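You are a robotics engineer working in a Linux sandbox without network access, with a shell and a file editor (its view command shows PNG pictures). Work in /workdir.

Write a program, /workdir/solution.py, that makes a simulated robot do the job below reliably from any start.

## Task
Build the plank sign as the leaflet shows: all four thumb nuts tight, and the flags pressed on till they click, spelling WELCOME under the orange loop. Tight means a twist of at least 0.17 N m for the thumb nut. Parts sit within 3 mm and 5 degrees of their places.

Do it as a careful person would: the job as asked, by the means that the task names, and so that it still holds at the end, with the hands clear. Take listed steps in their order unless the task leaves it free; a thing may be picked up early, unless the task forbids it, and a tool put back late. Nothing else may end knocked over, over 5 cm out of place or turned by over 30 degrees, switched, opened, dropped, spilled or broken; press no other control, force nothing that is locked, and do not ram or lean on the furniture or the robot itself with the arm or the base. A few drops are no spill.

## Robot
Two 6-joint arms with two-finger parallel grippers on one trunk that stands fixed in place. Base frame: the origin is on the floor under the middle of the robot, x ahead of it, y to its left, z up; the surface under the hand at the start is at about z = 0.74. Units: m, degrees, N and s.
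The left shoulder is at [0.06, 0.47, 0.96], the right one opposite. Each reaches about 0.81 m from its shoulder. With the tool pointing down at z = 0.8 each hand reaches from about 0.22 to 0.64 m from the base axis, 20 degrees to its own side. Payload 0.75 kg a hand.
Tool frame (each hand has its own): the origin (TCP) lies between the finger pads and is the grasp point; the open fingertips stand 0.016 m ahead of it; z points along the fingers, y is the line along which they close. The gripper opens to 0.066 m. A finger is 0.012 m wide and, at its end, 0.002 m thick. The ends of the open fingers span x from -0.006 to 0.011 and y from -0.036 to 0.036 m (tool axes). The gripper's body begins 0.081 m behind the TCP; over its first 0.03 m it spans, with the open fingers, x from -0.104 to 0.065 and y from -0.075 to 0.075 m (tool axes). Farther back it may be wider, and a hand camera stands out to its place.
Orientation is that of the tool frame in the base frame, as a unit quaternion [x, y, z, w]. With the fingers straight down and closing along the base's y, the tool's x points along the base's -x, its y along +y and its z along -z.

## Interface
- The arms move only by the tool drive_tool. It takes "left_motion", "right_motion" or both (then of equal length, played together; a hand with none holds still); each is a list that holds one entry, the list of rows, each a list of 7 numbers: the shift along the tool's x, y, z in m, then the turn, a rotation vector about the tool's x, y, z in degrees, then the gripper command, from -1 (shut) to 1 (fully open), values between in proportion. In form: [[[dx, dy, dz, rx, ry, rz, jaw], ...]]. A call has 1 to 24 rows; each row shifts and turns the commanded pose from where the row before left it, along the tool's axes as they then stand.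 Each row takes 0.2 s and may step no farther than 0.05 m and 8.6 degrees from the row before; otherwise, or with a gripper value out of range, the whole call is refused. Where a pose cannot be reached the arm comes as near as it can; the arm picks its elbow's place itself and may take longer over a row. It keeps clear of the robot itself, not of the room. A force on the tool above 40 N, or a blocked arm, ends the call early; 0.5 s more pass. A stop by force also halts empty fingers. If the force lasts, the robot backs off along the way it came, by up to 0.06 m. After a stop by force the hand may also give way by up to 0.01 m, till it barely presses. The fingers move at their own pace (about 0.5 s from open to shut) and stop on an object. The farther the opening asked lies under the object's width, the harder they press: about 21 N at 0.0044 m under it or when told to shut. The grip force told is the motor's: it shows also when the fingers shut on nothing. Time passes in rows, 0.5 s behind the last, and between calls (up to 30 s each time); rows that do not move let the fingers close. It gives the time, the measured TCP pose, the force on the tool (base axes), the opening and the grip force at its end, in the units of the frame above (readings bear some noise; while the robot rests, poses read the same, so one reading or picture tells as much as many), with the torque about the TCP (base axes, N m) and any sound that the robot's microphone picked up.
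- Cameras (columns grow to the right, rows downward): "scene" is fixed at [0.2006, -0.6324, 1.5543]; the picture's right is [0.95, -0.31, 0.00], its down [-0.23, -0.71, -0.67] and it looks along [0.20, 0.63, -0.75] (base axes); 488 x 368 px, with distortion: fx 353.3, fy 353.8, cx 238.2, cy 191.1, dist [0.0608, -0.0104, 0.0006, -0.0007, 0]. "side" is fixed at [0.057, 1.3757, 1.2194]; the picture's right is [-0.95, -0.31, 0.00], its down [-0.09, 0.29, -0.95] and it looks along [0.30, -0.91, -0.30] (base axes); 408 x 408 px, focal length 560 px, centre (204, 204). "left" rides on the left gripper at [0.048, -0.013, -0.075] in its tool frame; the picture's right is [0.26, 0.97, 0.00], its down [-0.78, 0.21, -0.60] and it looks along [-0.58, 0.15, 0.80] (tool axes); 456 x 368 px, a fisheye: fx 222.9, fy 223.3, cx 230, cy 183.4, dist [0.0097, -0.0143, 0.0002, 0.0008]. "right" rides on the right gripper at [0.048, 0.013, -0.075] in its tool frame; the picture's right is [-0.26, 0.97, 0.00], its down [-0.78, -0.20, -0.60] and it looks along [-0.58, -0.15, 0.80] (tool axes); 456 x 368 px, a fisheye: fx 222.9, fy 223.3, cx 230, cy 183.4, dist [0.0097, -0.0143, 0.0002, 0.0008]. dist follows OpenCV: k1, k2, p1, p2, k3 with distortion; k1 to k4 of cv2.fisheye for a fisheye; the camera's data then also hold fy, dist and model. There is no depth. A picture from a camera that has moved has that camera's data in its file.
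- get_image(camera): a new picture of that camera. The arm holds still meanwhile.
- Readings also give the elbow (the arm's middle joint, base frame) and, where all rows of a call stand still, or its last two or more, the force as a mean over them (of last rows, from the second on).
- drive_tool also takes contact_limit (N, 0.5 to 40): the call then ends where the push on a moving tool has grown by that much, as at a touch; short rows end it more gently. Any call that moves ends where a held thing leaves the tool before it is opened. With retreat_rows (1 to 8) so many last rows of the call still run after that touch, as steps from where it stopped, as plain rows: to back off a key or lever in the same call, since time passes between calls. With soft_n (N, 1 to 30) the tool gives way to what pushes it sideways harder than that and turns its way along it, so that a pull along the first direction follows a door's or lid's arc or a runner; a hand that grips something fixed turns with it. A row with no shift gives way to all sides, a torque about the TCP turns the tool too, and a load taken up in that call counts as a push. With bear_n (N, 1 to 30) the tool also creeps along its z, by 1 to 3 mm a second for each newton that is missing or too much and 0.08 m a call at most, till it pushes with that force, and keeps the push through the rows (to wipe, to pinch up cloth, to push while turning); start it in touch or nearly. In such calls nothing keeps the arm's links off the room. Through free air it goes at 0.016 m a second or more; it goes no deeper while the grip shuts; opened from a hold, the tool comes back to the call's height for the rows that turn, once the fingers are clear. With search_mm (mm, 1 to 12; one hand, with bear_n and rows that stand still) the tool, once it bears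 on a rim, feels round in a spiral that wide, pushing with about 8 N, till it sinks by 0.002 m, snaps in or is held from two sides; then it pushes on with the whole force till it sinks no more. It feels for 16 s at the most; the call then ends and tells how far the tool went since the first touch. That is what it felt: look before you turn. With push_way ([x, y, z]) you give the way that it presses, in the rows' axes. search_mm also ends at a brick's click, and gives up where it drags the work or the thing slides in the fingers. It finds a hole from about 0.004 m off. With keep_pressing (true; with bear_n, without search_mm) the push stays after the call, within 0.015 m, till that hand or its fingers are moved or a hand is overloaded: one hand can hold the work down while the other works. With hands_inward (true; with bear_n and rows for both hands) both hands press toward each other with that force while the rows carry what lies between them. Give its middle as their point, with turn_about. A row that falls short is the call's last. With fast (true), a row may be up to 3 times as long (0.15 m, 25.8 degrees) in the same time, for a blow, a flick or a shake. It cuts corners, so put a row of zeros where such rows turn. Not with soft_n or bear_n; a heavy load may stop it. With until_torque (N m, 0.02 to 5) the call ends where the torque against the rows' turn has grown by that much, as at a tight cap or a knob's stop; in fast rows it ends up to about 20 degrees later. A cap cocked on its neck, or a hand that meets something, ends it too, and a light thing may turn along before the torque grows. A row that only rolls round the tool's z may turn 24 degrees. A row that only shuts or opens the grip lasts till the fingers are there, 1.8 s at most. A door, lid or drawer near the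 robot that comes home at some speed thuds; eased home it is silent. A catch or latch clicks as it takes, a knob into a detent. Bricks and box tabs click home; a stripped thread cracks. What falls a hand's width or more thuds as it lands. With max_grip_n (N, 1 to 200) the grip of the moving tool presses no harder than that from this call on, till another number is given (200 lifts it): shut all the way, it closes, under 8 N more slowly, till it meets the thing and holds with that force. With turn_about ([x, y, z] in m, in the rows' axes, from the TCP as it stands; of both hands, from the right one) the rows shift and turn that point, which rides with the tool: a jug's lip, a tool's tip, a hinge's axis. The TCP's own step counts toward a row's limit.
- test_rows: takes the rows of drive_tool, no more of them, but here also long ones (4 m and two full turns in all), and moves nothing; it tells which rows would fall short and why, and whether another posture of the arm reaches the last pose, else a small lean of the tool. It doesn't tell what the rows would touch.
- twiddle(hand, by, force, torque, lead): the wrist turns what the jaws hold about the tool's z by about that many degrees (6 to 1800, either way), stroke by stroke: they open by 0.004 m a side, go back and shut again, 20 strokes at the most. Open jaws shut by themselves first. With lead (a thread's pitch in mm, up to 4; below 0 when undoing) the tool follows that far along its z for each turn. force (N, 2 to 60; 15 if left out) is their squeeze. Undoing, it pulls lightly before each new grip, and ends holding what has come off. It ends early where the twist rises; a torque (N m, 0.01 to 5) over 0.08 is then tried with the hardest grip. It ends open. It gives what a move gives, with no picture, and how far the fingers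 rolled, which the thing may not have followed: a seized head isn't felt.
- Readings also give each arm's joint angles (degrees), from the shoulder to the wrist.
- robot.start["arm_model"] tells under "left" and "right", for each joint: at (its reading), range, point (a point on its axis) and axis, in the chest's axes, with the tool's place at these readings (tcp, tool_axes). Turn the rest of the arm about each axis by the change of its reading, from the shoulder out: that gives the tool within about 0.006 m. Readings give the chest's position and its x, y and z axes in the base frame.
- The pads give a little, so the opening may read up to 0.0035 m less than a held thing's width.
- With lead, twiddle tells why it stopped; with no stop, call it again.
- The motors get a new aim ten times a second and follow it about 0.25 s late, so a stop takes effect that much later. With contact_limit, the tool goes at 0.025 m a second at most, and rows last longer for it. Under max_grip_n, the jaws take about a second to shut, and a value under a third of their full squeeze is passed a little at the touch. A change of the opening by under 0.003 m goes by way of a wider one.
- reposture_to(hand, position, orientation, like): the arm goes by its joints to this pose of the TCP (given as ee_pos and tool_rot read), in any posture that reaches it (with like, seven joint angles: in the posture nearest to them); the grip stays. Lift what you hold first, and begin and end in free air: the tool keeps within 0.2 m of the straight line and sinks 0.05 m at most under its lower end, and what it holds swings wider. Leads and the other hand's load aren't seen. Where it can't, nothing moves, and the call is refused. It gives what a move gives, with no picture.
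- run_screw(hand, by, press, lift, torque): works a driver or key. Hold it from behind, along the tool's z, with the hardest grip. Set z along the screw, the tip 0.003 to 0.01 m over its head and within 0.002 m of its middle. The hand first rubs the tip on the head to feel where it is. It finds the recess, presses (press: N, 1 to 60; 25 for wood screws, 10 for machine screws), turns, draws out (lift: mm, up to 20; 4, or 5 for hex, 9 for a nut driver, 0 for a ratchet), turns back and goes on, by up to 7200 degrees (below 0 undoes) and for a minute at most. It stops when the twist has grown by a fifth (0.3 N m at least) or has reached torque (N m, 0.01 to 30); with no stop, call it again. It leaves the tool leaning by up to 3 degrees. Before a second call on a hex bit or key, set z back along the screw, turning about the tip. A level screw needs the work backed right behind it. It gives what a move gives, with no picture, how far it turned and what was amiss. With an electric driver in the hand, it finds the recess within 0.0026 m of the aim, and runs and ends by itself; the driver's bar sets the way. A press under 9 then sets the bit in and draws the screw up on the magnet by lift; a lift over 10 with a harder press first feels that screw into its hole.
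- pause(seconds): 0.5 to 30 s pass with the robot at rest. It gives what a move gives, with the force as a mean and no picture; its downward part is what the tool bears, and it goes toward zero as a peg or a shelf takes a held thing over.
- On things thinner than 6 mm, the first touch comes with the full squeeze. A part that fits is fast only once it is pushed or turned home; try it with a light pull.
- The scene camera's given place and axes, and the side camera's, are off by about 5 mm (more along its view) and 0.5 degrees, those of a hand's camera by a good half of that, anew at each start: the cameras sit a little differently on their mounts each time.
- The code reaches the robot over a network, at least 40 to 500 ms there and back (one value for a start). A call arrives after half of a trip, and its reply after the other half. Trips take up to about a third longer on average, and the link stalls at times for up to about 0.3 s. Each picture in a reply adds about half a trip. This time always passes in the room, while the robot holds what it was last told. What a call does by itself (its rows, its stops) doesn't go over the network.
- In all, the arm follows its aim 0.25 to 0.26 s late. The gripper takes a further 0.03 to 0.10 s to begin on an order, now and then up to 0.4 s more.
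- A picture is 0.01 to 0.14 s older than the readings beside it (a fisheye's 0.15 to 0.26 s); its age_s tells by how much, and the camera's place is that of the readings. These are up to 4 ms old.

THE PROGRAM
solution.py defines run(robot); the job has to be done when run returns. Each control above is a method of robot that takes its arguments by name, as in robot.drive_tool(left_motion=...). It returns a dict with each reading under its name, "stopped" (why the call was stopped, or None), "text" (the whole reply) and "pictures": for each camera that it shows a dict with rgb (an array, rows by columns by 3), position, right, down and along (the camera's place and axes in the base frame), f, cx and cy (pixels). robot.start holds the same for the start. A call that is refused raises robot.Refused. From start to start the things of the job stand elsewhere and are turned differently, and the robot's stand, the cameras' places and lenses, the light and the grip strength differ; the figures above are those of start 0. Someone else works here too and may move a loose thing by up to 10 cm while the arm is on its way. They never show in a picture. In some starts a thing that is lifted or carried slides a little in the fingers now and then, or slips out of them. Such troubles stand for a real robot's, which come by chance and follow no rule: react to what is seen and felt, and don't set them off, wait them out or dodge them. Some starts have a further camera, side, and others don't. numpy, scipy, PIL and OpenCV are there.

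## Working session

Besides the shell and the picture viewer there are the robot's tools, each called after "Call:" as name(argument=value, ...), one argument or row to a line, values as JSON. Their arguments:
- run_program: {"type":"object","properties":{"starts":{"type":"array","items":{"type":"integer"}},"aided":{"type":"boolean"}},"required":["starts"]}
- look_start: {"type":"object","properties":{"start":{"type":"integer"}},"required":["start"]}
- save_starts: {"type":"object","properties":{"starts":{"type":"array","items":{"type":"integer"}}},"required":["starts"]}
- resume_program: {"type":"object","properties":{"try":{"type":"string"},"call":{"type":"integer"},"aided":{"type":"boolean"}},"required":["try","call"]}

Start 0 reads:
clock: 0.0
left_ee_pos: [0.3217, 0.146, 1.0128]
left_tool_rot: [0.001, 1.0, 0.006, -0.005]
left_contact_force: [-0.9, 0.0, -1.2]
left_wrist_torque: [-0.01, 0.03, -0.03]
left_width: 0.066
left_gripper_force: 0.1
left_joint angles: [51.1, 12.0, 0.0, 83.4, 0.0, 85.4, 50.9]
left_elbow: [0.136, 0.376, 1.241]
right_ee_pos: [0.3815, -0.1669, 0.9815]
right_tool_rot: [-0.002, 1.0, -0.005, -0.005]
right_contact_force: [0.7, -1.1, -0.1]
right_wrist_torque: [-0.01, 0.04, 0.03]
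right_width: 0.066
right_gripper_force: 0.0
right_joint angles: [43.3, 17.8, 0.0, 81.0, 0.0, 82.1, 43.0]
right_elbow: [0.1681, -0.368, 1.2268]
chest position: [-0.0001, -0.0, 0.9599]
chest axes: [[1.0, 0.0, 0.0], [0.0, 1.0, 0.0], [0.0, 0.0, 1.0]]
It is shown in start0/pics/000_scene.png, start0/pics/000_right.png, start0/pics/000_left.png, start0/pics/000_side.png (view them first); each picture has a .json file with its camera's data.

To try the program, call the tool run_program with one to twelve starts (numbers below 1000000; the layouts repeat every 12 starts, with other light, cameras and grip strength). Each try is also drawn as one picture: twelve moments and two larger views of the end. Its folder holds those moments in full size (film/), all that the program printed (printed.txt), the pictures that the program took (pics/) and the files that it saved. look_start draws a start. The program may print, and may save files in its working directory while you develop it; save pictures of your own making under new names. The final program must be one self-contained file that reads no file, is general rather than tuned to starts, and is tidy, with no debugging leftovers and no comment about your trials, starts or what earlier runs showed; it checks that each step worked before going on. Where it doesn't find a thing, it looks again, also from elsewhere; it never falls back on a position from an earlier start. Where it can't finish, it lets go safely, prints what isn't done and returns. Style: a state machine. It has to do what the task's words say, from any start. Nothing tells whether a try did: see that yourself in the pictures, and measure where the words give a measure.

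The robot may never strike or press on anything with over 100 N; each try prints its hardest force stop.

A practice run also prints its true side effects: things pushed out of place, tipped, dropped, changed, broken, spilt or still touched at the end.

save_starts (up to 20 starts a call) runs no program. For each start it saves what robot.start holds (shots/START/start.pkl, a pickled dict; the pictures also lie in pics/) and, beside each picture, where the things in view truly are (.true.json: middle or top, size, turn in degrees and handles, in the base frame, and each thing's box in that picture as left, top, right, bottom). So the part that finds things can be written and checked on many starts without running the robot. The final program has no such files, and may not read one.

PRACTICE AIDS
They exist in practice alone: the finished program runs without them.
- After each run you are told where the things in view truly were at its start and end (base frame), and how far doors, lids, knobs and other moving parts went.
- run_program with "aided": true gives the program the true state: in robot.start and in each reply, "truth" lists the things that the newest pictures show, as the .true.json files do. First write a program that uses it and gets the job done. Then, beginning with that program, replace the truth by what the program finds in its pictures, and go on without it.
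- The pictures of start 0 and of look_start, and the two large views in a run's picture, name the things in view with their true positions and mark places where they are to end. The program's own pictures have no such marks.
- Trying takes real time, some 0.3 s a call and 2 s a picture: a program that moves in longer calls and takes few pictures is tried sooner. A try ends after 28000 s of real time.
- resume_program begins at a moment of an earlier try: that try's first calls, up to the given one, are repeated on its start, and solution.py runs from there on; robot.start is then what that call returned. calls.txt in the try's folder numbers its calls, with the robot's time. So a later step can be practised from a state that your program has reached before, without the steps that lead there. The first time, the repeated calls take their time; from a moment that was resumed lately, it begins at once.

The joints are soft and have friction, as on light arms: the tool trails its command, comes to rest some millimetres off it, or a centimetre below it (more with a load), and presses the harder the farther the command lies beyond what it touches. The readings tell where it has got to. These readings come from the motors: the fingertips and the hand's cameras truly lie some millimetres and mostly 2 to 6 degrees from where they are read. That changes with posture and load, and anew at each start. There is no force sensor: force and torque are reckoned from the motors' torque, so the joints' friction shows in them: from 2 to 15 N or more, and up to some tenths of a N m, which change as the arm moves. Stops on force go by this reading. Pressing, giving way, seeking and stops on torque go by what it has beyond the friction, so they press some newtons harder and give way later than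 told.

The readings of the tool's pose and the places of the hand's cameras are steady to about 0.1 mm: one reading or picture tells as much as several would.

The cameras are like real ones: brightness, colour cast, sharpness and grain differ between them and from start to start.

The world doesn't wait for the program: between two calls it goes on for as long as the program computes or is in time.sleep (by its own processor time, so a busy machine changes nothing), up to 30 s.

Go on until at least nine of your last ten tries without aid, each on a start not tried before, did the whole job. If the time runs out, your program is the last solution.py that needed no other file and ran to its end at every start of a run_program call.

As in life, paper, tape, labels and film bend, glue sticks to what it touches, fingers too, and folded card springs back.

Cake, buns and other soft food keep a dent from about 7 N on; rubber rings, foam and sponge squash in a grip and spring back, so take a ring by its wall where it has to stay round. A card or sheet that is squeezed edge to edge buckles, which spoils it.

```bash
cd /workdir; ls -laR . | head -60; nproc; free -g; python3 -c "import cv2, numpy, scipy; print(cv2.__version__, numpy.__version__, scipy.__version__)"; python3 --version; pip list 2>/dev/null
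```

```text
.:
total 16
drwxr-xr-x  4 agent agent 4096 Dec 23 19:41 .
drwxr-xr-x 22 root  root  4096 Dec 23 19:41 ..
drwxr-xr-x  2 agent agent 4096 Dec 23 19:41 pics
drwxr-xr-x  3 agent agent 4096 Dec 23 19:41 start0

./pics:
total 8
drwxr-xr-x 2 agent agent 4096 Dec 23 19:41 .
drwxr-xr-x 4 agent agent 4096 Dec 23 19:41 ..

./start0:
total 12
drwxr-xr-x 3 agent agent 4096 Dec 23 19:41 .
drwxr-xr-x 4 agent agent 4096 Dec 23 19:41 ..
drwxr-xr-x 2 agent agent 4096 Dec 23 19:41 pics

./start0/pics:
total 996
drwxr-xr-x 2 agent agent   4096 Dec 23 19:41 .
drwxr-xr-x 3 agent agent   4096 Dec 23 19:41 ..
-rw-r--r-- 1 agent agent    272 Jan  1  1970 000_left.json
-rw-r--r-- 1 agent agent 240234 Jan  1  1970 000_left.png
-rw-r--r-- 1 agent agent    277 Jan  1  1970 000_right.json
-rw-r--r-- 1 agent agent 229661 Jan  1  1970 000_right.png
-rw-r--r-- 1 agent agent    278 Jan  1  1970 000_scene.json
-rw-r--r-- 1 agent agent 257577 Jan  1  1970 000_scene.png
-rw-r--r-- 1 agent agent    197 Jan  1  1970 000_side.json
-rw-r--r-- 1 agent agent 261318 Jan  1  1970 000_side.png
2
               total        used        free      shared  buff/cache   available
Mem:               3           0           3           0           0           3
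Swap:              0           0           0
4.12.0 2.3.5 1.16.1
Python 3.13.15
```

View /workdir/start0/pics/000_scene.png

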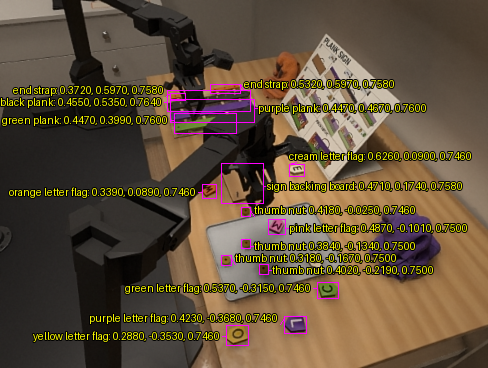

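View /workdir/start0/pics/000_right.png

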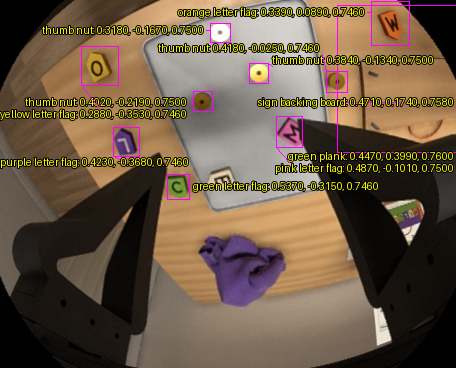

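View /workdir/start0/pics/000_left.png

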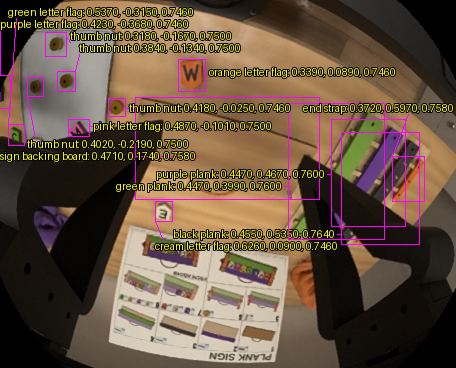

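View /workdir/start0/pics/000_side.png

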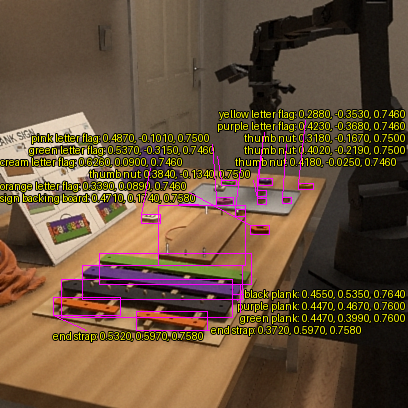

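Call:
save_starts(
  starts=[0,1,2,3,4,5,6,7,8,9,10,11],
)

```text
shots/0: start.pkl, pics/000_scene.true.json, pics/000_right.true.json, pics/000_left.true.json, pics/000_side.true.json
shots/1: start.pkl, pics/000_scene.true.json, pics/000_right.true.json, pics/000_left.true.json, pics/000_side.true.json
shots/2: start.pkl, pics/000_scene.true.json, pics/000_right.true.json, pics/000_left.true.json, pics/000_side.true.json
shots/3: start.pkl, pics/000_scene.true.json, pics/000_right.true.json, pics/000_left.true.json, pics/000_side.true.json
shots/4: start.pkl, pics/000_scene.true.json, pics/000_right.true.json, pics/000_left.true.json, pics/000_side.true.json
shots/5: start.pkl, pics/000_scene.true.json, pics/000_right.true.json, pics/000_left.true.json, pics/000_side.true.json
shots/6: start.pkl, pics/000_scene.true.json, pics/000_right.true.json, pics/000_left.true.json, pics/000_side.true.json
shots/7: start.pkl, pics/000_scene.true.json, pics/000_right.true.json, pics/000_left.true.json, pics/000_side.true.json
shots/8: start.pkl, pics/000_scene.true.json, pics/000_right.true.json, pics/000_left.true.json, pics/000_side.true.json
shots/9: start.pkl, pics/000_scene.true.json, pics/000_right.true.json, pics/000_left.true.json, pics/000_side.true.json
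shots/10: start.pkl, pics/000_scene.true.json, pics/000_right.true.json, pics/000_left.true.json, pics/000_side.true.json
shots/11: start.pkl, pics/000_scene.true.json, pics/000_right.true.json, pics/000_left.true.json, pics/000_side.true.json
```

```bash
cd /workdir; cat start0/pics/*.json; ls -R shots | head -40; cat shots/0/pics/*scene.true.json
```

```text
{"position": [0.2748, 0.1323, 1.0878], "right": [-0.2545, 0.967, 0.0141], "down": [0.782, 0.1973, 0.5912], "along": [0.5689, 0.1615, -0.8064], "f": 222.9, "cx": 230.0, "cy": 183.4, "fy": 223.3, "dist": [0.0097, -0.0143, 0.0002, 0.0008], "model": "fisheye", "age_s": 0.222}{"position": [0.3327, -0.1539, 1.0569], "right": [0.2511, 0.9679, -0.0134], "down": [0.7837, -0.1951, 0.5898], "along": [0.5682, -0.1586, -0.8074], "f": 222.9, "cx": 230.0, "cy": 183.4, "fy": 223.3, "dist": [0.0097, -0.0143, 0.0002, 0.0008], "model": "fisheye", "age_s": 0.225}{"position": [0.2006, -0.6324, 1.5543], "right": [0.9521, -0.3057, 0.0], "down": [-0.2281, -0.7105, -0.6657], "along": [0.2035, 0.6338, -0.7462], "f": 353.3, "cx": 238.2, "cy": 191.1, "fy": 353.8, "dist": [0.0608, -0.0104, 0.0006, -0.0007, 0], "model": "radial", "age_s": 0.052}{"position": [0.057, 1.3757, 1.2194], "right": [-0.9497, -0.3131, 0.0], "down": [-0.094, 0.2851, -0.9539], "along": [0.2987, -0.9059, -0.3002], "f": 560.5, "cx": 204.0, "cy": 204.0, "age_s": 0.047}shots:
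0
1
10
11
2
3
4
5
6
7
8
9

shots/0:
pics
start.pkl

shots/0/pics:
000_left.json
000_left.png
000_left.true.json
000_right.json
000_right.png
000_right.true.json
000_scene.json
000_scene.png
000_scene.true.json
000_side.json
000_side.png
000_side.true.json

shots/1:
pics
start.pkl

shots/1/pics:
000_left.json
000_left.png
000_left.true.json
{"time_s": 0.0, "things": [{"name": "sign backing board", "centre": [0.471, 0.174, 0.758], "size": [0.31, 0.161, 0.036], "yaw": -89.0, "tilt": 0, "foot_top_z": [0.74, 0.776], "box": [221, 163, 263, 203]}, {"name": "purple plank", "centre": [0.447, 0.467, 0.76], "size": [0.314, 0.041, 0.008], "yaw": 0.0, "tilt": 0, "foot_top_z": [0.756, 0.764], "box": [170, 99, 254, 122]}, {"name": "black plank", "centre": [0.455, 0.535, 0.764], "size": [0.331, 0.041, 0.016], "yaw": 0.0, "tilt": 0, "foot_top_z": [0.756, 0.771], "box": [167, 90, 250, 111]}, {"name": "green plank", "centre": [0.447, 0.399, 0.76], "size": [0.314, 0.041, 0.008], "yaw": 0.0, "tilt": 0, "foot_top_z": [0.756, 0.764], "box": [174, 113, 236, 133]}, {"name": "end strap", "centre": [0.372, 0.597, 0.758], "size": [0.02, 0.12, 0.005], "yaw": -90.0, "tilt": 0, "foot_top_z": [0.756, 0.761], "box": [170, 93, 185, 100]}, {"name": "end strap", "centre": [0.532, 0.597, 0.758], "size": [0.02, 0.12, 0.005], "yaw": -90.0, "tilt": 0, "foot_top_z": [0.756, 0.761], "box": [210, 84, 240, 93]}, {"name": "thumb nut", "centre": [0.384, -0.134, 0.75], "size": [0.025, 0.025, 0.013], "yaw": -50.0, "tilt": 0, "foot_top_z": [0.744, 0.757], "box": [241, 239, 250, 248]}, {"name": "thumb nut", "centre": [0.418, -0.025, 0.746], "size": [0.025, 0.025, 0.013], "yaw": -91.0, "tilt": 0, "foot_top_z": [0.74, 0.753], "box": [241, 207, 250, 216]}, {"name": "thumb nut", "centre": [0.402, -0.219, 0.75], "size": [0.025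, 0.025, 0.013], "yaw": -142.0, "tilt": 0, "foot_top_z": [0.744, 0.757], "box": [259, 264, 268, 274]}, {"name": "thumb nut", "centre": [0.318, -0.167, 0.75], "size": [0.025, 0.025, 0.013], "yaw": -176.0, "tilt": 0, "foot_top_z": [0.744, 0.757], "box": [221, 255, 231, 265]}, {"name": "orange letter flag", "centre": [0.339, 0.089, 0.746], "size": [0.032, 0.046, 0.012], "yaw": 107.0, "tilt": 0, "foot_top_z": [0.74, 0.752], "box": [202, 184, 216, 198]}, {"name": "cream letter flag", "centre": [0.626, 0.09, 0.746], "size": [0.032, 0.046, 0.012], "yaw": -93.0, "tilt": 0, "foot_top_z": [0.74, 0.752], "box": [289, 164, 304, 176]}, {"name": "purple letter flag", "centre": [0.423, -0.368, 0.746], "size": [0.032, 0.046, 0.012], "yaw": -102.0, "tilt": 0, "foot_top_z": [0.74, 0.752], "box": [284, 316, 306, 333]}, {"name": "green letter flag", "centre": [0.537, -0.315, 0.746], "size": [0.032, 0.046, 0.012], "yaw": 79.0, "tilt": 0, "foot_top_z": [0.74, 0.752], "box": [317, 282, 338, 298]}, {"name": "yellow letter flag", "centre": [0.288, -0.353, 0.746], "size": [0.032, 0.046, 0.012], "yaw": -90.0, "tilt": 0, "foot_top_z": [0.74, 0.752], "box": [226, 325, 248, 345]}, {"name": "pink letter flag", "centre": [0.487, -0.101, 0.75], "size": [0.032, 0.046, 0.012], "yaw": 134.0, "tilt": 0, "foot_top_z": [0.744, 0.756], "box": [268, 219, 285, 234]}]}
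```

```bash
cd /workdir; mkdir -p v; cat > mont.py <<'E'
import sys, cv2, numpy as np
def mont(paths, out, cols=3, scale=1.0):
    ims=[cv2.imread(p) if isinstance(p,str) else p for p in paths]
    ims=[cv2.resize(i,None,fx=scale,fy=scale,interpolation=cv2.INTER_CUBIC) for i in ims]
    h=max(i.shape[0] for i in ims); w=max(i.shape[1] for i in ims)
    rows=(len(ims)+cols-1)//cols
    M=np.zeros((rows*h,cols*w,3),np.uint8)
    for k,i in enumerate(ims):
        M[k//cols*h:k//cols*h+i.shape[0],k%cols*w:k%cols*w+i.shape[1]]=i
    cv2.imwrite(out,M)
if __name__=='__main__':
    mont(sys.argv[4:],sys.argv[1],int(sys.argv[2]),float(sys.argv[3]))
E
python3 mont.py v/a.png 2 2 shots/0/pics/000_{scene,side,left,right}.png
python3 mont.py v/b.png 4 1 shots/{0..11}/pics/000_scene.png
python3 - <<'E'
import pickle
s=pickle.load(open('shots/0/start.pkl','rb'))
for k,v in s.items():
    if k=='pictures':
        for c,p in v.items(): print(c,{a:(b if a!='rgb' else b.shape) for a,b in p.items()})
    else: print(k,repr(v))
E
```

```text
stopped None
text 'clock: 0.0\nleft_ee_pos: [0.3217, 0.146, 1.0128]\nleft_tool_rot: [0.001, 1.0, 0.006, -0.005]\nleft_contact_force: [-0.9, 0.0, -1.2]\nleft_wrist_torque: [-0.01, 0.03, -0.03]\nleft_width: 0.066\nleft_gripper_force: 0.1\nleft_joint angles: [51.1, 12.0, 0.0, 83.4, 0.0, 85.4, 50.9]\nleft_elbow: [0.136, 0.376, 1.241]\nright_ee_pos: [0.3815, -0.1669, 0.9815]\nright_tool_rot: [-0.002, 1.0, -0.005, -0.005]\nright_contact_force: [0.7, -1.1, -0.1]\nright_wrist_torque: [-0.01, 0.04, 0.03]\nright_width: 0.066\nright_gripper_force: 0.0\nright_joint angles: [43.3, 17.8, 0.0, 81.0, 0.0, 82.1, 43.0]\nright_elbow: [0.1681, -0.368, 1.2268]\nchest position: [-0.0001, -0.0, 0.9599]\nchest axes: [[1.0, 0.0, 0.0], [0.0, 1.0, 0.0], [0.0, 0.0, 1.0]]'
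clock 0.0
left_ee_pos [0.3217, 0.146, 1.0128]
left_tool_rot [0.001, 1.0, 0.006, -0.005]
left_contact_force [-0.9, 0.0, -1.2]
left_wrist_torque [-0.01, 0.03, -0.03]
left_width 0.066
left_gripper_force 0.1
left_joint angles [51.1, 12.0, 0.0, 83.4, 0.0, 85.4, 50.9]
left_elbow [0.136, 0.376, 1.241]
right_ee_pos [0.3815, -0.1669, 0.9815]
right_tool_rot [-0.002, 1.0, -0.005, -0.005]
right_contact_force [0.7, -1.1, -0.1]
right_wrist_torque [-0.01, 0.04, 0.03]
right_width 0.066
right_gripper_force 0.0
right_joint angles [43.3, 17.8, 0.0, 81.0, 0.0, 82.1, 43.0]
right_elbow [0.1681, -0.368, 1.2268]
chest position [-0.0001, -0.0, 0.9599]
chest axes [[1.0, 0.0, 0.0], [0.0, 1.0, 0.0], [0.0, 0.0, 1.0]]
scene {'position': array([ 0.2006, -0.6324,  1.5543]), 'right': array([ 0.9521, -0.3057,  0.    ]), 'down': array([-0.2281, -0.7105, -0.6657]), 'along': array([ 0.2035,  0.6338, -0.7462]), 'f': 353.3, 'cx': 238.2, 'cy': 191.1, 'fy': 353.8, 'dist': array([ 0.0608, -0.0104,  0.0006, -0.0007,  0.    ]), 'model': 'radial', 'age_s': 0.052, 'rgb': (368, 488, 3)}
right {'position': array([ 0.3327, -0.1539,  1.0569]), 'right': array([ 0.2511,  0.9679, -0.0134]), 'down': array([ 0.7837, -0.1951,  0.5898]), 'along': array([ 0.5682, -0.1586, -0.8074]), 'f': 222.9, 'cx': 230.0, 'cy': 183.4, 'fy': 223.3, 'dist': array([ 0.0097, -0.0143,  0.0002,  0.0008]), 'model': 'fisheye', 'age_s': 0.225, 'rgb': (368, 456, 3)}
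left {'position': array([0.2748, 0.1323, 1.0878]), 'right': array([-0.2545,  0.967 ,  0.0141]), 'down': array([0.782 , 0.1973, 0.5912]), 'along': array([ 0.5689,  0.1615, -0.8064]), 'f': 222.9, 'cx': 230.0, 'cy': 183.4, 'fy': 223.3, 'dist': array([ 0.0097, -0.0143,  0.0002,  0.0008]), 'model': 'fisheye', 'age_s': 0.222, 'rgb': (368, 456, 3)}
side {'position': array([0.057 , 1.3757, 1.2194]), 'right': array([-0.9497, -0.3131,  0.    ]), 'down': array([-0.094 ,  0.2851, -0.9539]), 'along': array([ 0.2987, -0.9059, -0.3002]), 'f': 560.5, 'cx': 204.0, 'cy': 204.0, 'age_s': 0.047, 'rgb': (408, 408, 3)}
arm_model {'left': {'at': [51.07, 12.03, 0.0, 83.43, 0.05, 85.43, 50.9], 'range': [[-175.0, 175.0], [-104.0, 70.0], [0.0, 0.0], [2.0, 178.0], [-175.0, 175.0], [-105.0, 126.0], [-175.0, 175.0]], 'point': [[0.06, 0.47, -0.048], [0.06, 0.47, 0.0], [0.06, 0.47, 0.0], [0.1359, 0.376, 0.281], [0.261, 0.2212, 0.262], [0.3236, 0.1437, 0.2524], [0.3225, 0.145, 0.1477]], 'axis': [[0.0, 0.0, -1.0], [0.7779, 0.6284, 0.0], [0.0, 0.0, 0.0], [0.7779, 0.6284, 0.0], [-0.6256, 0.7743, 0.0952], [0.7778, 0.6285, -0.0008], [0.0105, -0.0116, 0.9999]], 'slides': [False, False, False, False, False, False, False], 'tcp': [0.3216, 0.1461, 0.0527], 'tool_axes': [[-1.0, 0.0019, 0.0097], [0.002, 0.9999, 0.0116], [-0.0097, 0.0116, -0.9999]]}, 'right': {'at': [43.32, 17.81, 0.0, 81.03, 0.02, 82.09, 43.03], 'range': [[-175.0, 175.0], [-104.0, 70.0], [0.0, 0.0], [2.0, 178.0], [-175.0, 175.0], [-105.0, 126.0], [-175.0, 175.0]], 'point': [[0.06, -0.47, -0.0481], [0.06, -0.47, 0.0], [0.06, -0.47, 0.0], [0.168, -0.3681, 0.2674], [0.3118, -0.2325, 0.2367], [0.3837, -0.1647, 0.2213], [0.3824, -0.1659, 0.1166]], 'axis': [[0.0, 0.0, 1.0], [-0.6861, 0.7275, 0.0], [0.0, 0.0, 0.0], [-0.6861, 0.7275, 0.0], [0.7189, 0.678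, -0.1537], [-0.6861, 0.7275, 0.0003], [-0.0121, -0.0109, -0.9999]], 'slides': [False, False, False, False, False, False, False], 'tcp': [0.3813, -0.1669, 0.0216], 'tool_axes': [[-0.9999, -0.0042, 0.0113], [-0.0044, 0.9999, -0.0109], [-0.0113, -0.0109, -0.9999]]}}
```

View /workdir/v/a.png

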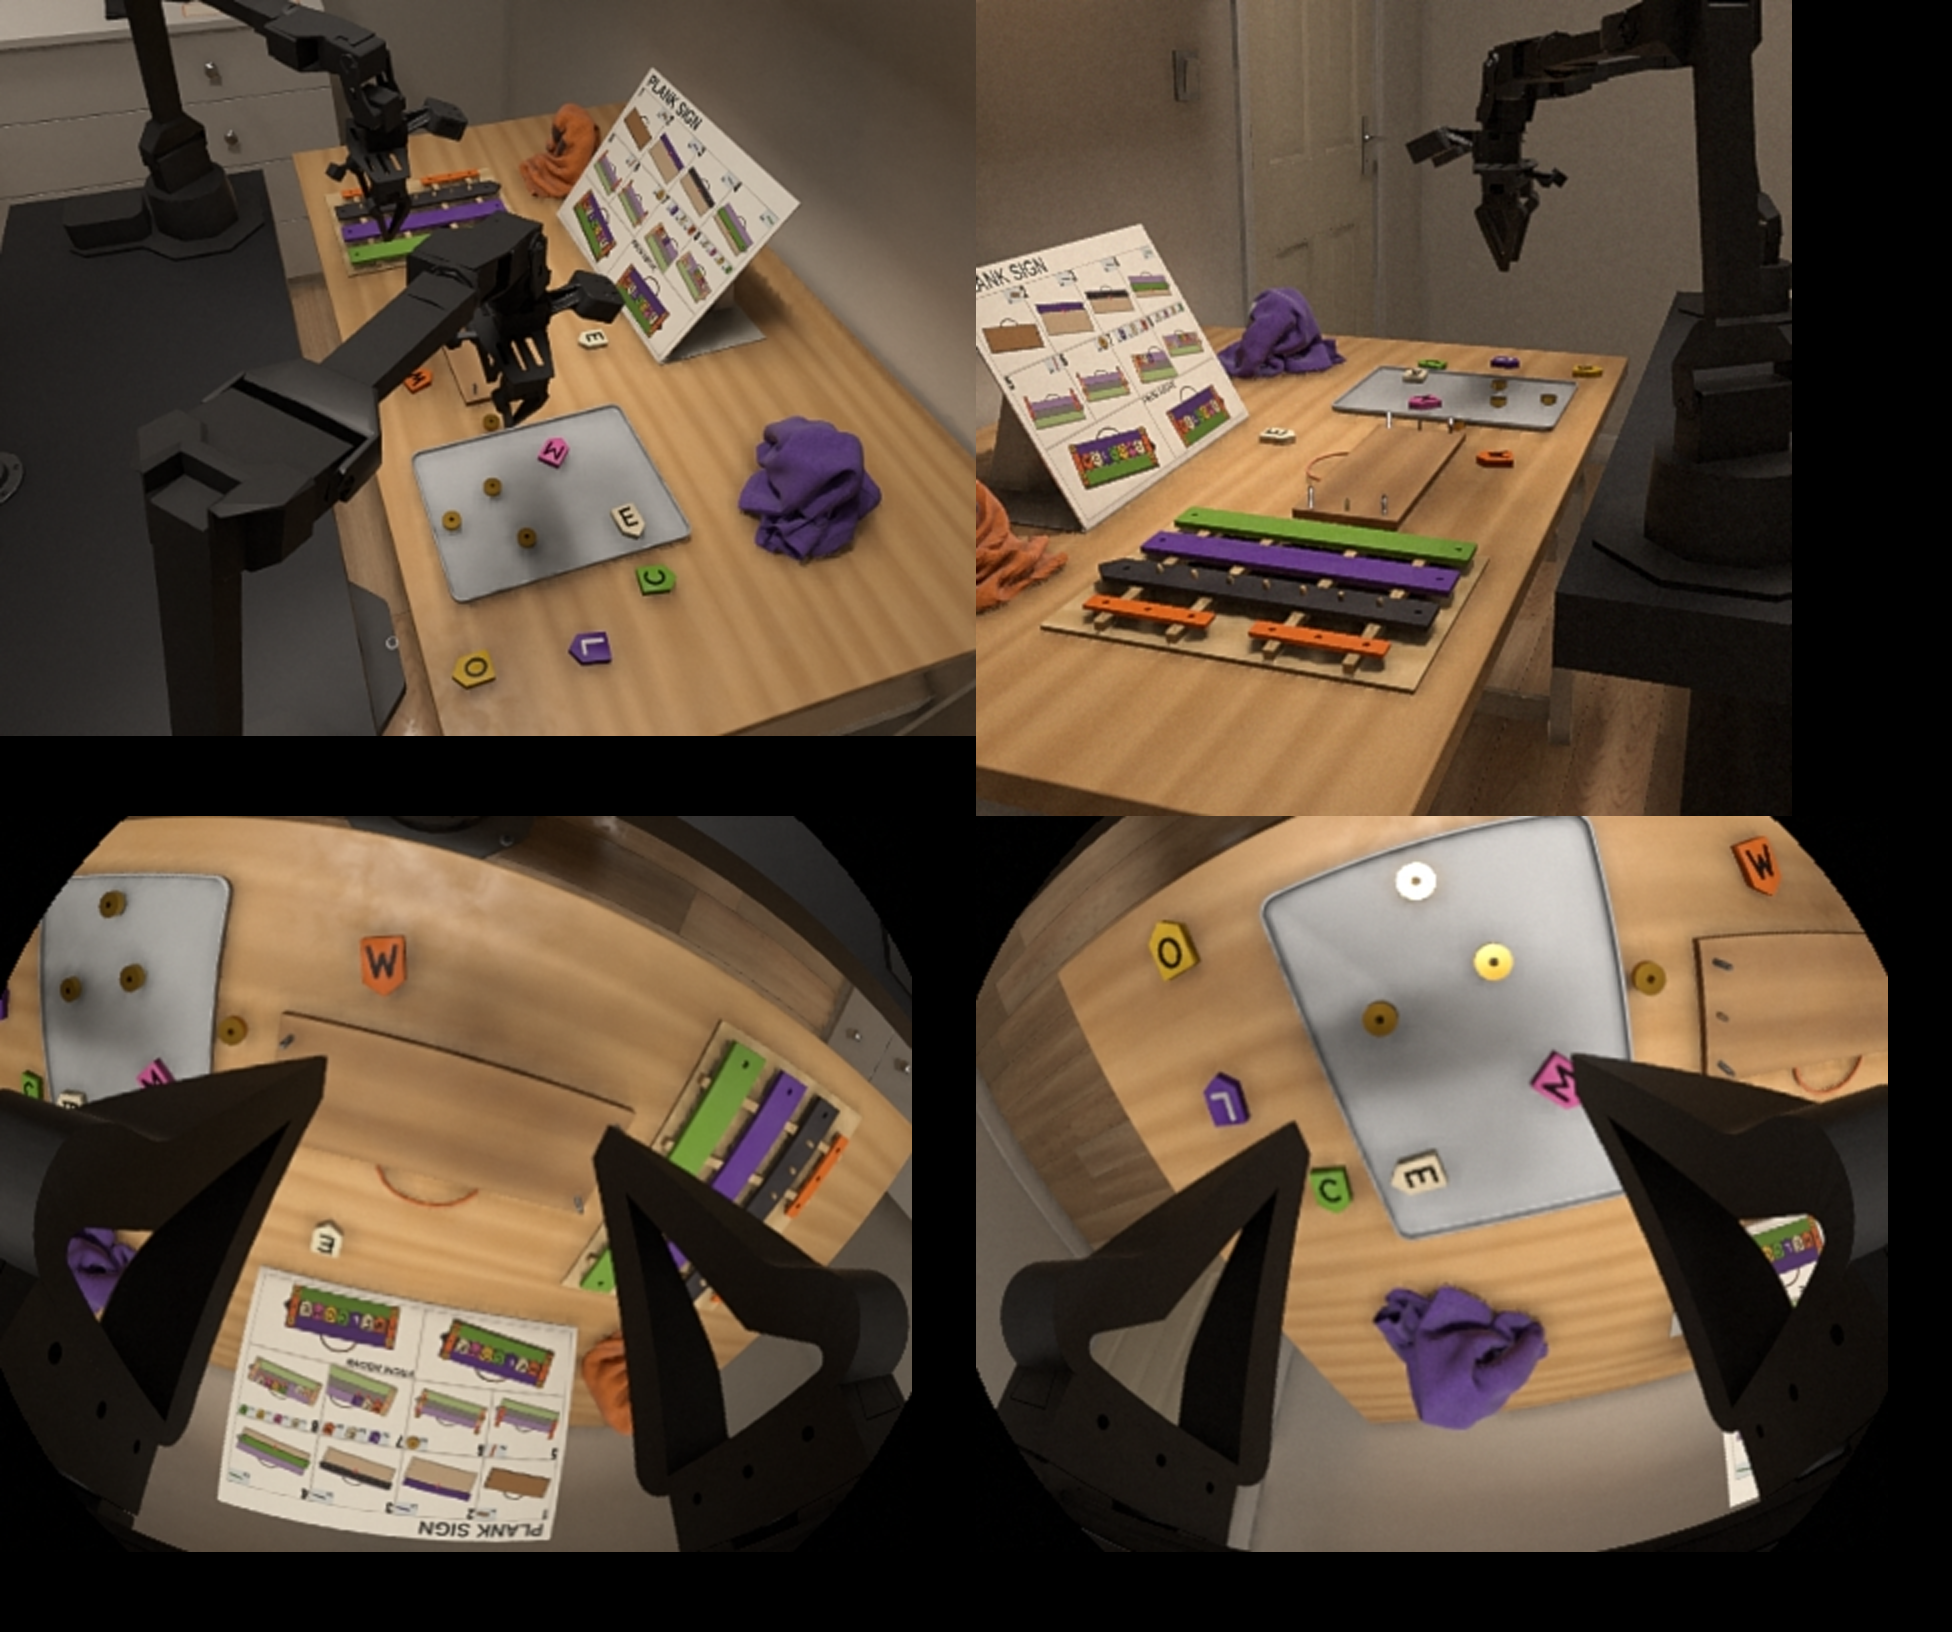

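View /workdir/v/b.png

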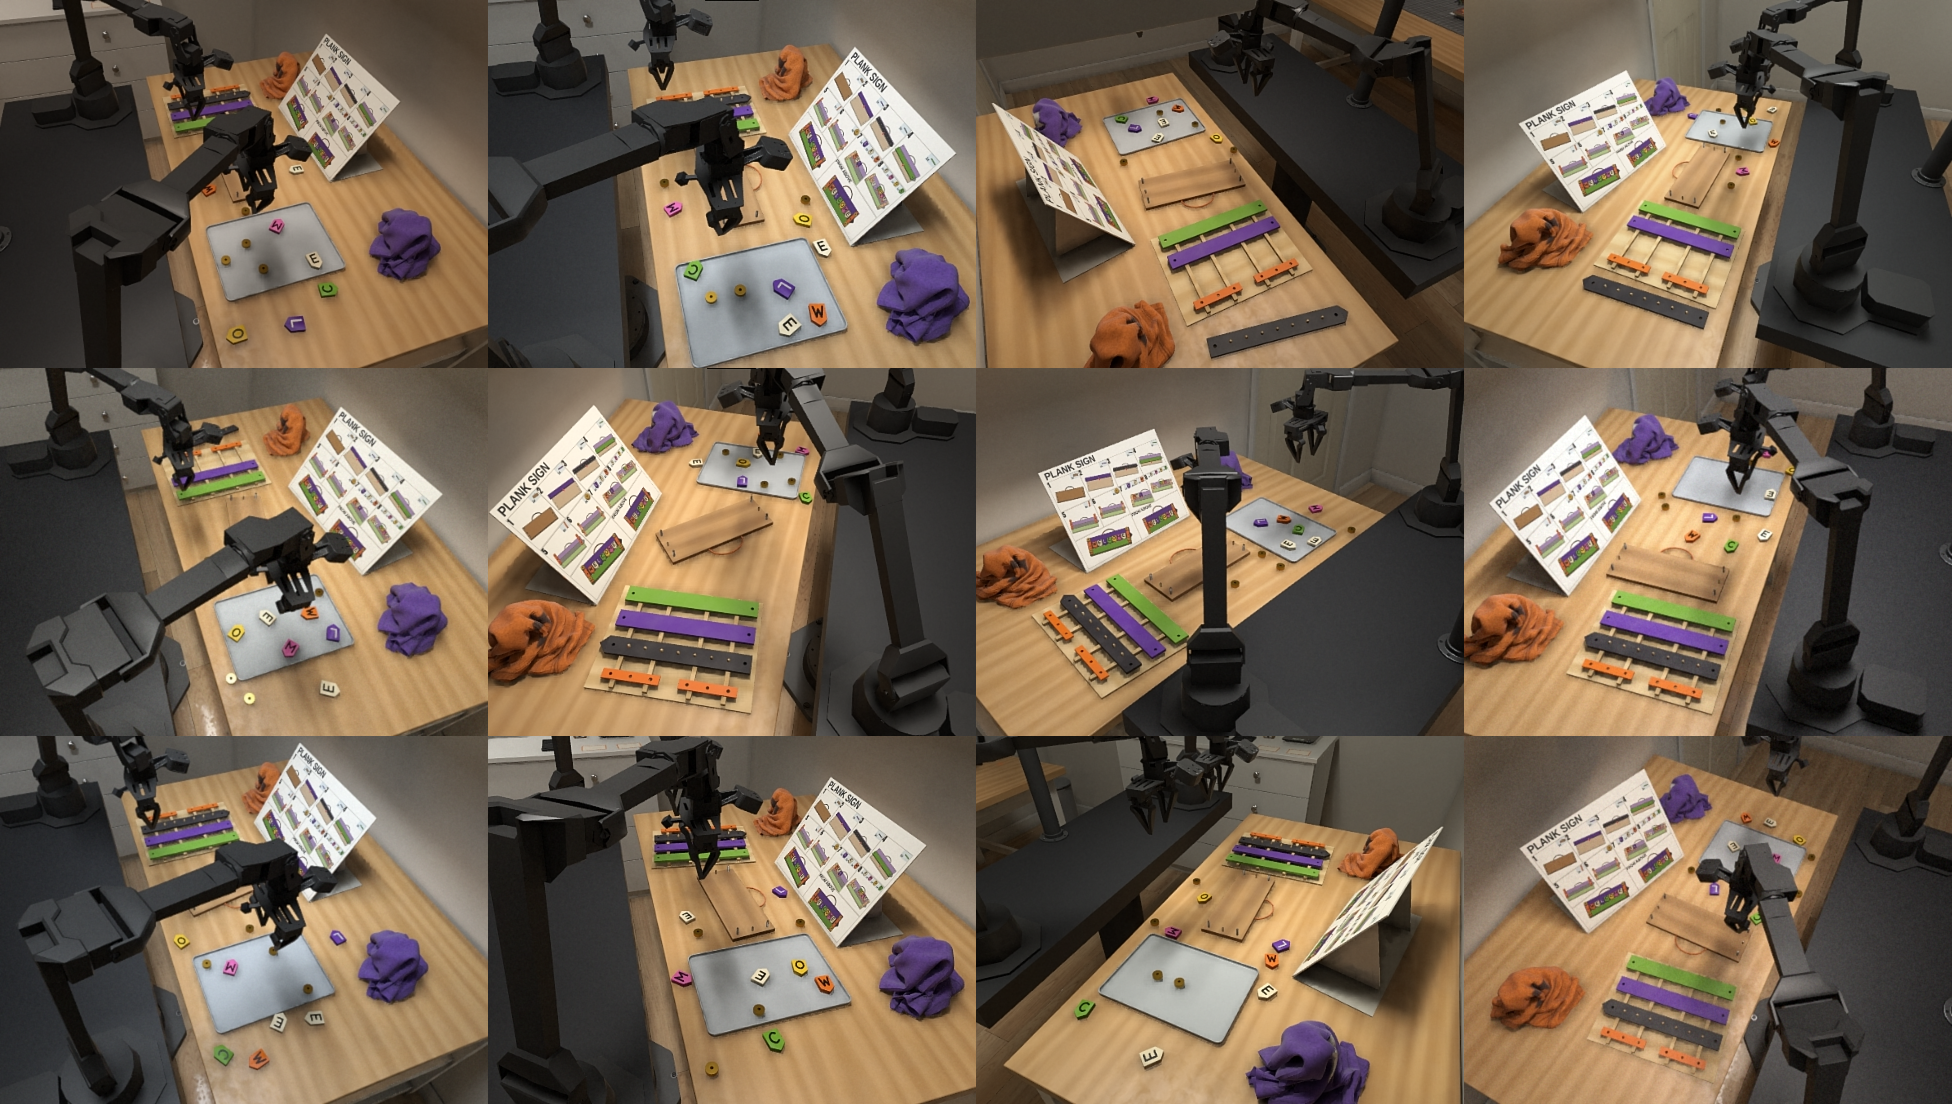

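```bash
cd /workdir; python3 - <<'E'
import json,glob,pickle
for s in range(12):
    seen={}
    for f in glob.glob(f'shots/{s}/pics/*.true.json'):
        d=json.load(open(f))
        for t in d['things']:
            seen[(t['name'],tuple(t['centre']))]=t
    st=pickle.load(open(f'shots/{s}/start.pkl','rb'))
    print('--',s,st['left_ee_pos'],st['right_ee_pos'],st['chest position'],list(st['pictures']), st['arm_model']['left']['point'][1])
    print('; '.join(f"{k[0].replace(' letter flag','F').replace('sign backing ','').replace('thumb ','').replace('end ','')} {t['centre'][0]:.3f},{t['centre'][1]:.3f},{t['centre'][2]:.3f} {t['yaw']:.0f}"+(f" T{t['tilt']}" if t['tilt'] else '') for k,t in sorted(seen.items())))
E
```

```text
-- 0 [0.3217, 0.146, 1.0128] [0.3815, -0.1669, 0.9815] [-0.0001, -0.0, 0.9599] ['scene', 'right', 'left', 'side'] [0.06, 0.47, 0.0]
black plank 0.455,0.535,0.764 0; creamF 0.626,0.090,0.746 -93; strap 0.372,0.597,0.758 -90; strap 0.532,0.597,0.758 -90; greenF 0.537,-0.315,0.746 79; green plank 0.447,0.399,0.760 0; orangeF 0.339,0.089,0.746 107; pinkF 0.487,-0.101,0.750 134; purpleF 0.423,-0.368,0.746 -102; purple plank 0.447,0.467,0.760 0; board 0.471,0.174,0.758 -89; nut 0.318,-0.167,0.750 -176; nut 0.384,-0.134,0.750 -50; nut 0.402,-0.219,0.750 -142; nut 0.418,-0.025,0.746 -91; yellowF 0.288,-0.353,0.746 -90
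-- 1 [0.3368, 0.1065, 1.0317] [0.373, -0.2934, 1.0034] [0.0, 0.0001, 0.96] ['scene', 'right', 'left', 'side'] [0.06, 0.47, 0.0]
black plank 0.463,0.354,0.764 0; creamF 0.486,-0.410,0.750 -64; strap 0.380,0.417,0.758 -90; strap 0.540,0.416,0.758 -90; greenF 0.327,-0.238,0.750 144; green plank 0.454,0.218,0.760 0; orangeF 0.555,-0.402,0.750 -13; pinkF 0.309,-0.048,0.746 111; purpleF 0.503,-0.326,0.750 -139; purple plank 0.454,0.286,0.760 0; board 0.481,0.013,0.758 -89; nut 0.296,0.044,0.746 8; nut 0.349,-0.314,0.750 -152; nut 0.413,-0.313,0.750 -58; nut 0.645,-0.102,0.746 -152; yellowF 0.613,-0.159,0.746 -121
-- 2 [0.2838, 0.0531, 1.0574] [0.4441, -0.4004, 1.0545] [0.0001, -0.0, 0.9599] ['scene', 'right', 'left', 'side'] [0.06, 0.47, 0.0]
black plank 0.461,0.528,0.748 168; creamF 0.464,-0.226,0.750 -48; strap 0.392,0.405,0.758 -91; strap 0.552,0.401,0.758 -91; greenF 0.549,-0.388,0.750 50; green plank 0.463,0.205,0.760 -1; orangeF 0.331,-0.358,0.750 -138; pinkF 0.396,-0.463,0.746 -93; purpleF 0.519,-0.310,0.750 -128; purple plank 0.464,0.273,0.760 -1; board 0.454,0.047,0.758 -8; nut 0.258,-0.055,0.746 18; nut 0.317,-0.239,0.750 63; nut 0.406,-0.362,0.750 155; nut 0.609,-0.158,0.746 -37; yellowF 0.280,-0.134,0.746 -169
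-- 3 [0.3256, 0.137, 1.0203] [0.3303, -0.1222, 0.9961] [-0.0001, -0.0001, 0.9599] ['scene', 'right', 'left', 'side'] [0.06, 0.47, 0.0]
black plank 0.455,0.589,0.748 0; creamF 0.312,-0.428,0.746 -24; strap 0.368,0.522,0.758 -93; strap 0.528,0.515,0.758 -93; greenF 0.416,-0.402,0.746 -129; green plank 0.435,0.321,0.760 -3; orangeF 0.264,-0.167,0.746 161; pinkF 0.339,0.039,0.746 122; purpleF 0.635,-0.262,0.746 85; purple plank 0.438,0.389,0.760 -3; board 0.495,0.099,0.758 -93; nut 0.355,0.124,0.746 -136; nut 0.370,-0.033,0.746 -125; nut 0.493,-0.250,0.750 -90; nut 0.539,-0.344,0.746 10; yellowF 0.377,-0.299,0.750 30
-- 4 [0.3365, 0.105, 0.9892] [0.4337, -0.3301, 1.0383] [-0.0001, 0.0001, 0.96] ['scene', 'right', 'left', 'side'] [0.06, 0.47, 0.0]
black plank 0.499,0.566,0.751 -166 T9; creamF 0.467,-0.233,0.750 -151; strap 0.419,0.481,0.758 -88; strap 0.579,0.485,0.758 -88; greenF 0.324,-0.093,0.746 130; green plank 0.499,0.285,0.760 2; orangeF 0.580,-0.260,0.750 -98; pinkF 0.490,-0.338,0.750 -52; purpleF 0.617,-0.329,0.750 151; purple plank 0.497,0.353,0.760 2; board 0.545,0.061,0.758 -101; nut 0.326,-0.361,0.746 51; nut 0.352,-0.419,0.746 176; nut 0.368,-0.003,0.746 154; nut 0.635,-0.209,0.750 -5; yellowF 0.378,-0.251,0.750 126
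-- 5 [0.3503, 0.0342, 1.0311] [0.4401, -0.2776, 0.9895] [0.0001, 0.0001, 0.9598] ['scene', 'right', 'left', 'side'] [0.06, 0.47, 0.0]
black plank 0.475,0.430,0.764 5; creamF 0.450,-0.341,0.750 -168; strap 0.386,0.483,0.758 -85; strap 0.545,0.499,0.758 -85; greenF 0.264,-0.157,0.746 -154; green plank 0.479,0.293,0.760 5; orangeF 0.446,-0.464,0.746 -48; pinkF 0.304,-0.395,0.746 -104; purpleF 0.468,-0.185,0.750 10; purple plank 0.473,0.361,0.760 5; board 0.481,0.051,0.758 43; nut 0.317,-0.220,0.750 -58; nut 0.375,-0.347,0.750 -66; nut 0.397,-0.184,0.750 9; nut 0.556,-0.319,0.750 -139; yellowF 0.483,-0.277,0.750 -93
-- 6 [0.3905, 0.1433, 0.9782] [0.3687, -0.1957, 1.0326] [0.0, 0.0001, 0.9601] ['scene', 'right', 'left', 'side'] [0.06, 0.47, 0.0]
black plank 0.463,0.474,0.764 -5; creamF 0.353,-0.153,0.750 -86; strap 0.384,0.542,0.758 -95; strap 0.544,0.529,0.758 -95; greenF 0.387,-0.247,0.750 26; green plank 0.443,0.339,0.760 -5; orangeF 0.456,-0.260,0.750 -63; pinkF 0.425,-0.397,0.746 -29; purpleF 0.500,-0.188,0.750 145; purple plank 0.449,0.406,0.760 -5; board 0.498,0.110,0.758 -91; nut 0.267,-0.364,0.746 -16; nut 0.308,-0.053,0.746 -70; nut 0.348,0.097,0.746 151; nut 0.386,-0.062,0.746 180; yellowF 0.638,-0.089,0.746 -44
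-- 7 [0.3168, 0.1565, 1.0577] [0.3778, -0.1745, 0.9787] [-0.0001, 0.0, 0.96] ['scene', 'right', 'left', 'side'] [0.06, 0.47, 0.0]
black plank 0.436,0.478,0.764 2; creamF 0.285,-0.009,0.746 164; strap 0.351,0.537,0.758 -88; strap 0.511,0.542,0.758 -88; greenF 0.364,0.064,0.746 172; green plank 0.432,0.341,0.760 2; orangeF 0.483,0.063,0.746 158; pinkF 0.378,-0.418,0.746 -129; purpleF 0.457,-0.035,0.746 -74; purple plank 0.430,0.409,0.760 2; board 0.495,0.194,0.758 -179; nut 0.382,-0.057,0.746 -37; nut 0.412,-0.348,0.746 179; nut 0.603,-0.038,0.746 153; nut 0.634,-0.086,0.746 24; yellowF 0.270,-0.351,0.746 -24
-- 8 [0.2858, 0.0351, 1.0581] [0.4402, -0.3555, 0.9969] [-0.0001, 0.0001, 0.96] ['scene', 'right', 'left', 'side'] [0.06, 0.47, 0.0]
black plank 0.439,0.368,0.764 -1; creamF 0.441,-0.444,0.746 134; strap 0.356,0.432,0.758 -91; strap 0.516,0.428,0.758 -91; greenF 0.286,-0.469,0.746 -146; green plank 0.427,0.232,0.760 -1; orangeF 0.356,-0.510,0.746 -76; pinkF 0.383,-0.262,0.750 142; purpleF 0.699,-0.272,0.746 -173; purple plank 0.429,0.300,0.760 -1; board 0.484,0.006,0.758 -170; nut 0.324,-0.232,0.750 150; nut 0.477,-0.159,0.746 128; nut 0.508,-0.256,0.750 45; nut 0.544,-0.393,0.750 179; yellowF 0.279,-0.130,0.746 -159
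-- 9 [0.3281, 0.1317, 1.0338] [0.3308, -0.1209, 1.0192] [0.0001, -0.0, 0.9599] ['scene', 'right', 'left', 'side'] [0.06, 0.47, 0.0]
black plank 0.457,0.471,0.764 -8; creamF 0.443,-0.205,0.750 131; strap 0.383,0.545,0.758 -98; strap 0.542,0.522,0.758 -98; greenF 0.412,-0.368,0.746 8; green plank 0.429,0.338,0.760 -8; orangeF 0.572,-0.268,0.750 -3; pinkF 0.269,-0.162,0.746 46; purpleF 0.613,0.092,0.746 20; purple plank 0.439,0.405,0.760 -8; board 0.481,0.090,0.758 -85; nut 0.279,-0.390,0.746 -70; nut 0.335,-0.019,0.746 32; nut 0.405,-0.294,0.750 127; nut 0.609,-0.054,0.746 170; yellowF 0.538,-0.206,0.750 -14
-- 10 [0.3324, 0.1188, 1.0356] [0.3202, -0.1485, 1.0536] [-0.0001, 0.0001, 0.96] ['scene', 'right', 'left', 'side'] [0.06, 0.47, 0.0]
black plank 0.473,0.395,0.764 4; creamF 0.645,-0.256,0.746 -25; strap 0.385,0.450,0.758 -86; strap 0.545,0.463,0.758 -86; greenF 0.298,-0.475,0.746 8; green plank 0.475,0.259,0.760 4; orangeF 0.624,-0.155,0.746 23; pinkF 0.339,-0.167,0.746 -90; purpleF 0.630,-0.087,0.746 141; purple plank 0.470,0.326,0.760 4; board 0.481,0.034,0.758 -87; nut 0.275,-0.153,0.746 -79; nut 0.285,0.081,0.746 135; nut 0.393,-0.322,0.750 -35; nut 0.452,-0.320,0.750 -29; yellowF 0.346,0.009,0.746 -12
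-- 11 [0.3439, 0.076, 0.9932] [0.4199, -0.3185, 1.0427] [0.0, -0.0, 0.96] ['scene', 'right', 'left', 'side'] [0.06, 0.47, 0.0]
black plank 0.447,0.337,0.764 9; creamF 0.529,-0.317,0.750 56; strap 0.355,0.385,0.758 -81; strap 0.513,0.409,0.758 -81; greenF 0.338,-0.087,0.746 -31; green plank 0.459,0.201,0.760 9; orangeF 0.545,-0.469,0.746 45; pinkF 0.374,-0.324,0.750 -176; purpleF 0.509,-0.125,0.746 24; purple plank 0.449,0.268,0.760 9; board 0.489,0.045,0.758 1; nut 0.257,-0.228,0.746 110; nut 0.267,-0.393,0.746 24; nut 0.570,-0.211,0.750 57; nut 0.612,-0.157,0.746 137; yellowF 0.334,-0.451,0.746 66
```

Call:
look_start(
  start=7,
)

```text
clock: 0.0
left_ee_pos: [0.3168, 0.1565, 1.0577]
left_tool_rot: [0.002, 1.0, 0.007, -0.005]
left_contact_force: [0.1, 0.0, 0.4]
left_wrist_torque: [0.03, 0.03, 0.01]
left_width: 0.066
left_gripper_force: 0.1
left_joint angles: [50.7, 9.6, 0.0, 78.2, 0.0, 93.2, 50.4]
left_elbow: [0.129, 0.386, 1.2459]
right_ee_pos: [0.3778, -0.1745, 0.9787]
right_tool_rot: [-0.002, 1.0, -0.004, -0.006]
right_contact_force: [0.0, 0.3, -1.0]
right_wrist_torque: [-0.05, 0.06, -0.01]
right_width: 0.066
right_gripper_force: 0.1
right_joint angles: [42.8, 16.3, 0.0, 83.8, 0.2, 80.8, 42.6]
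right_elbow: [0.1641, -0.3738, 1.2311]
chest position: [-0.0001, 0.0, 0.96]
chest axes: [[1.0, 0.0, 0.0], [0.0, 1.0, 0.0], [0.0, 0.0, 1.0]]
pictures: runs/002_start7/pics/000_scene.png, runs/002_start7/pics/000_right.png, runs/002_start7/pics/000_left.png, runs/002_start7/pics/000_side.png
```

```bash
cd /workdir; python3 mont.py v/a.png 2 2 runs/002_start7/pics/000_{scene,side,left,right}.png
python3 mont.py v/b.png 4 1 shots/{0..11}/pics/000_left.png
```

```text
(no output)
```

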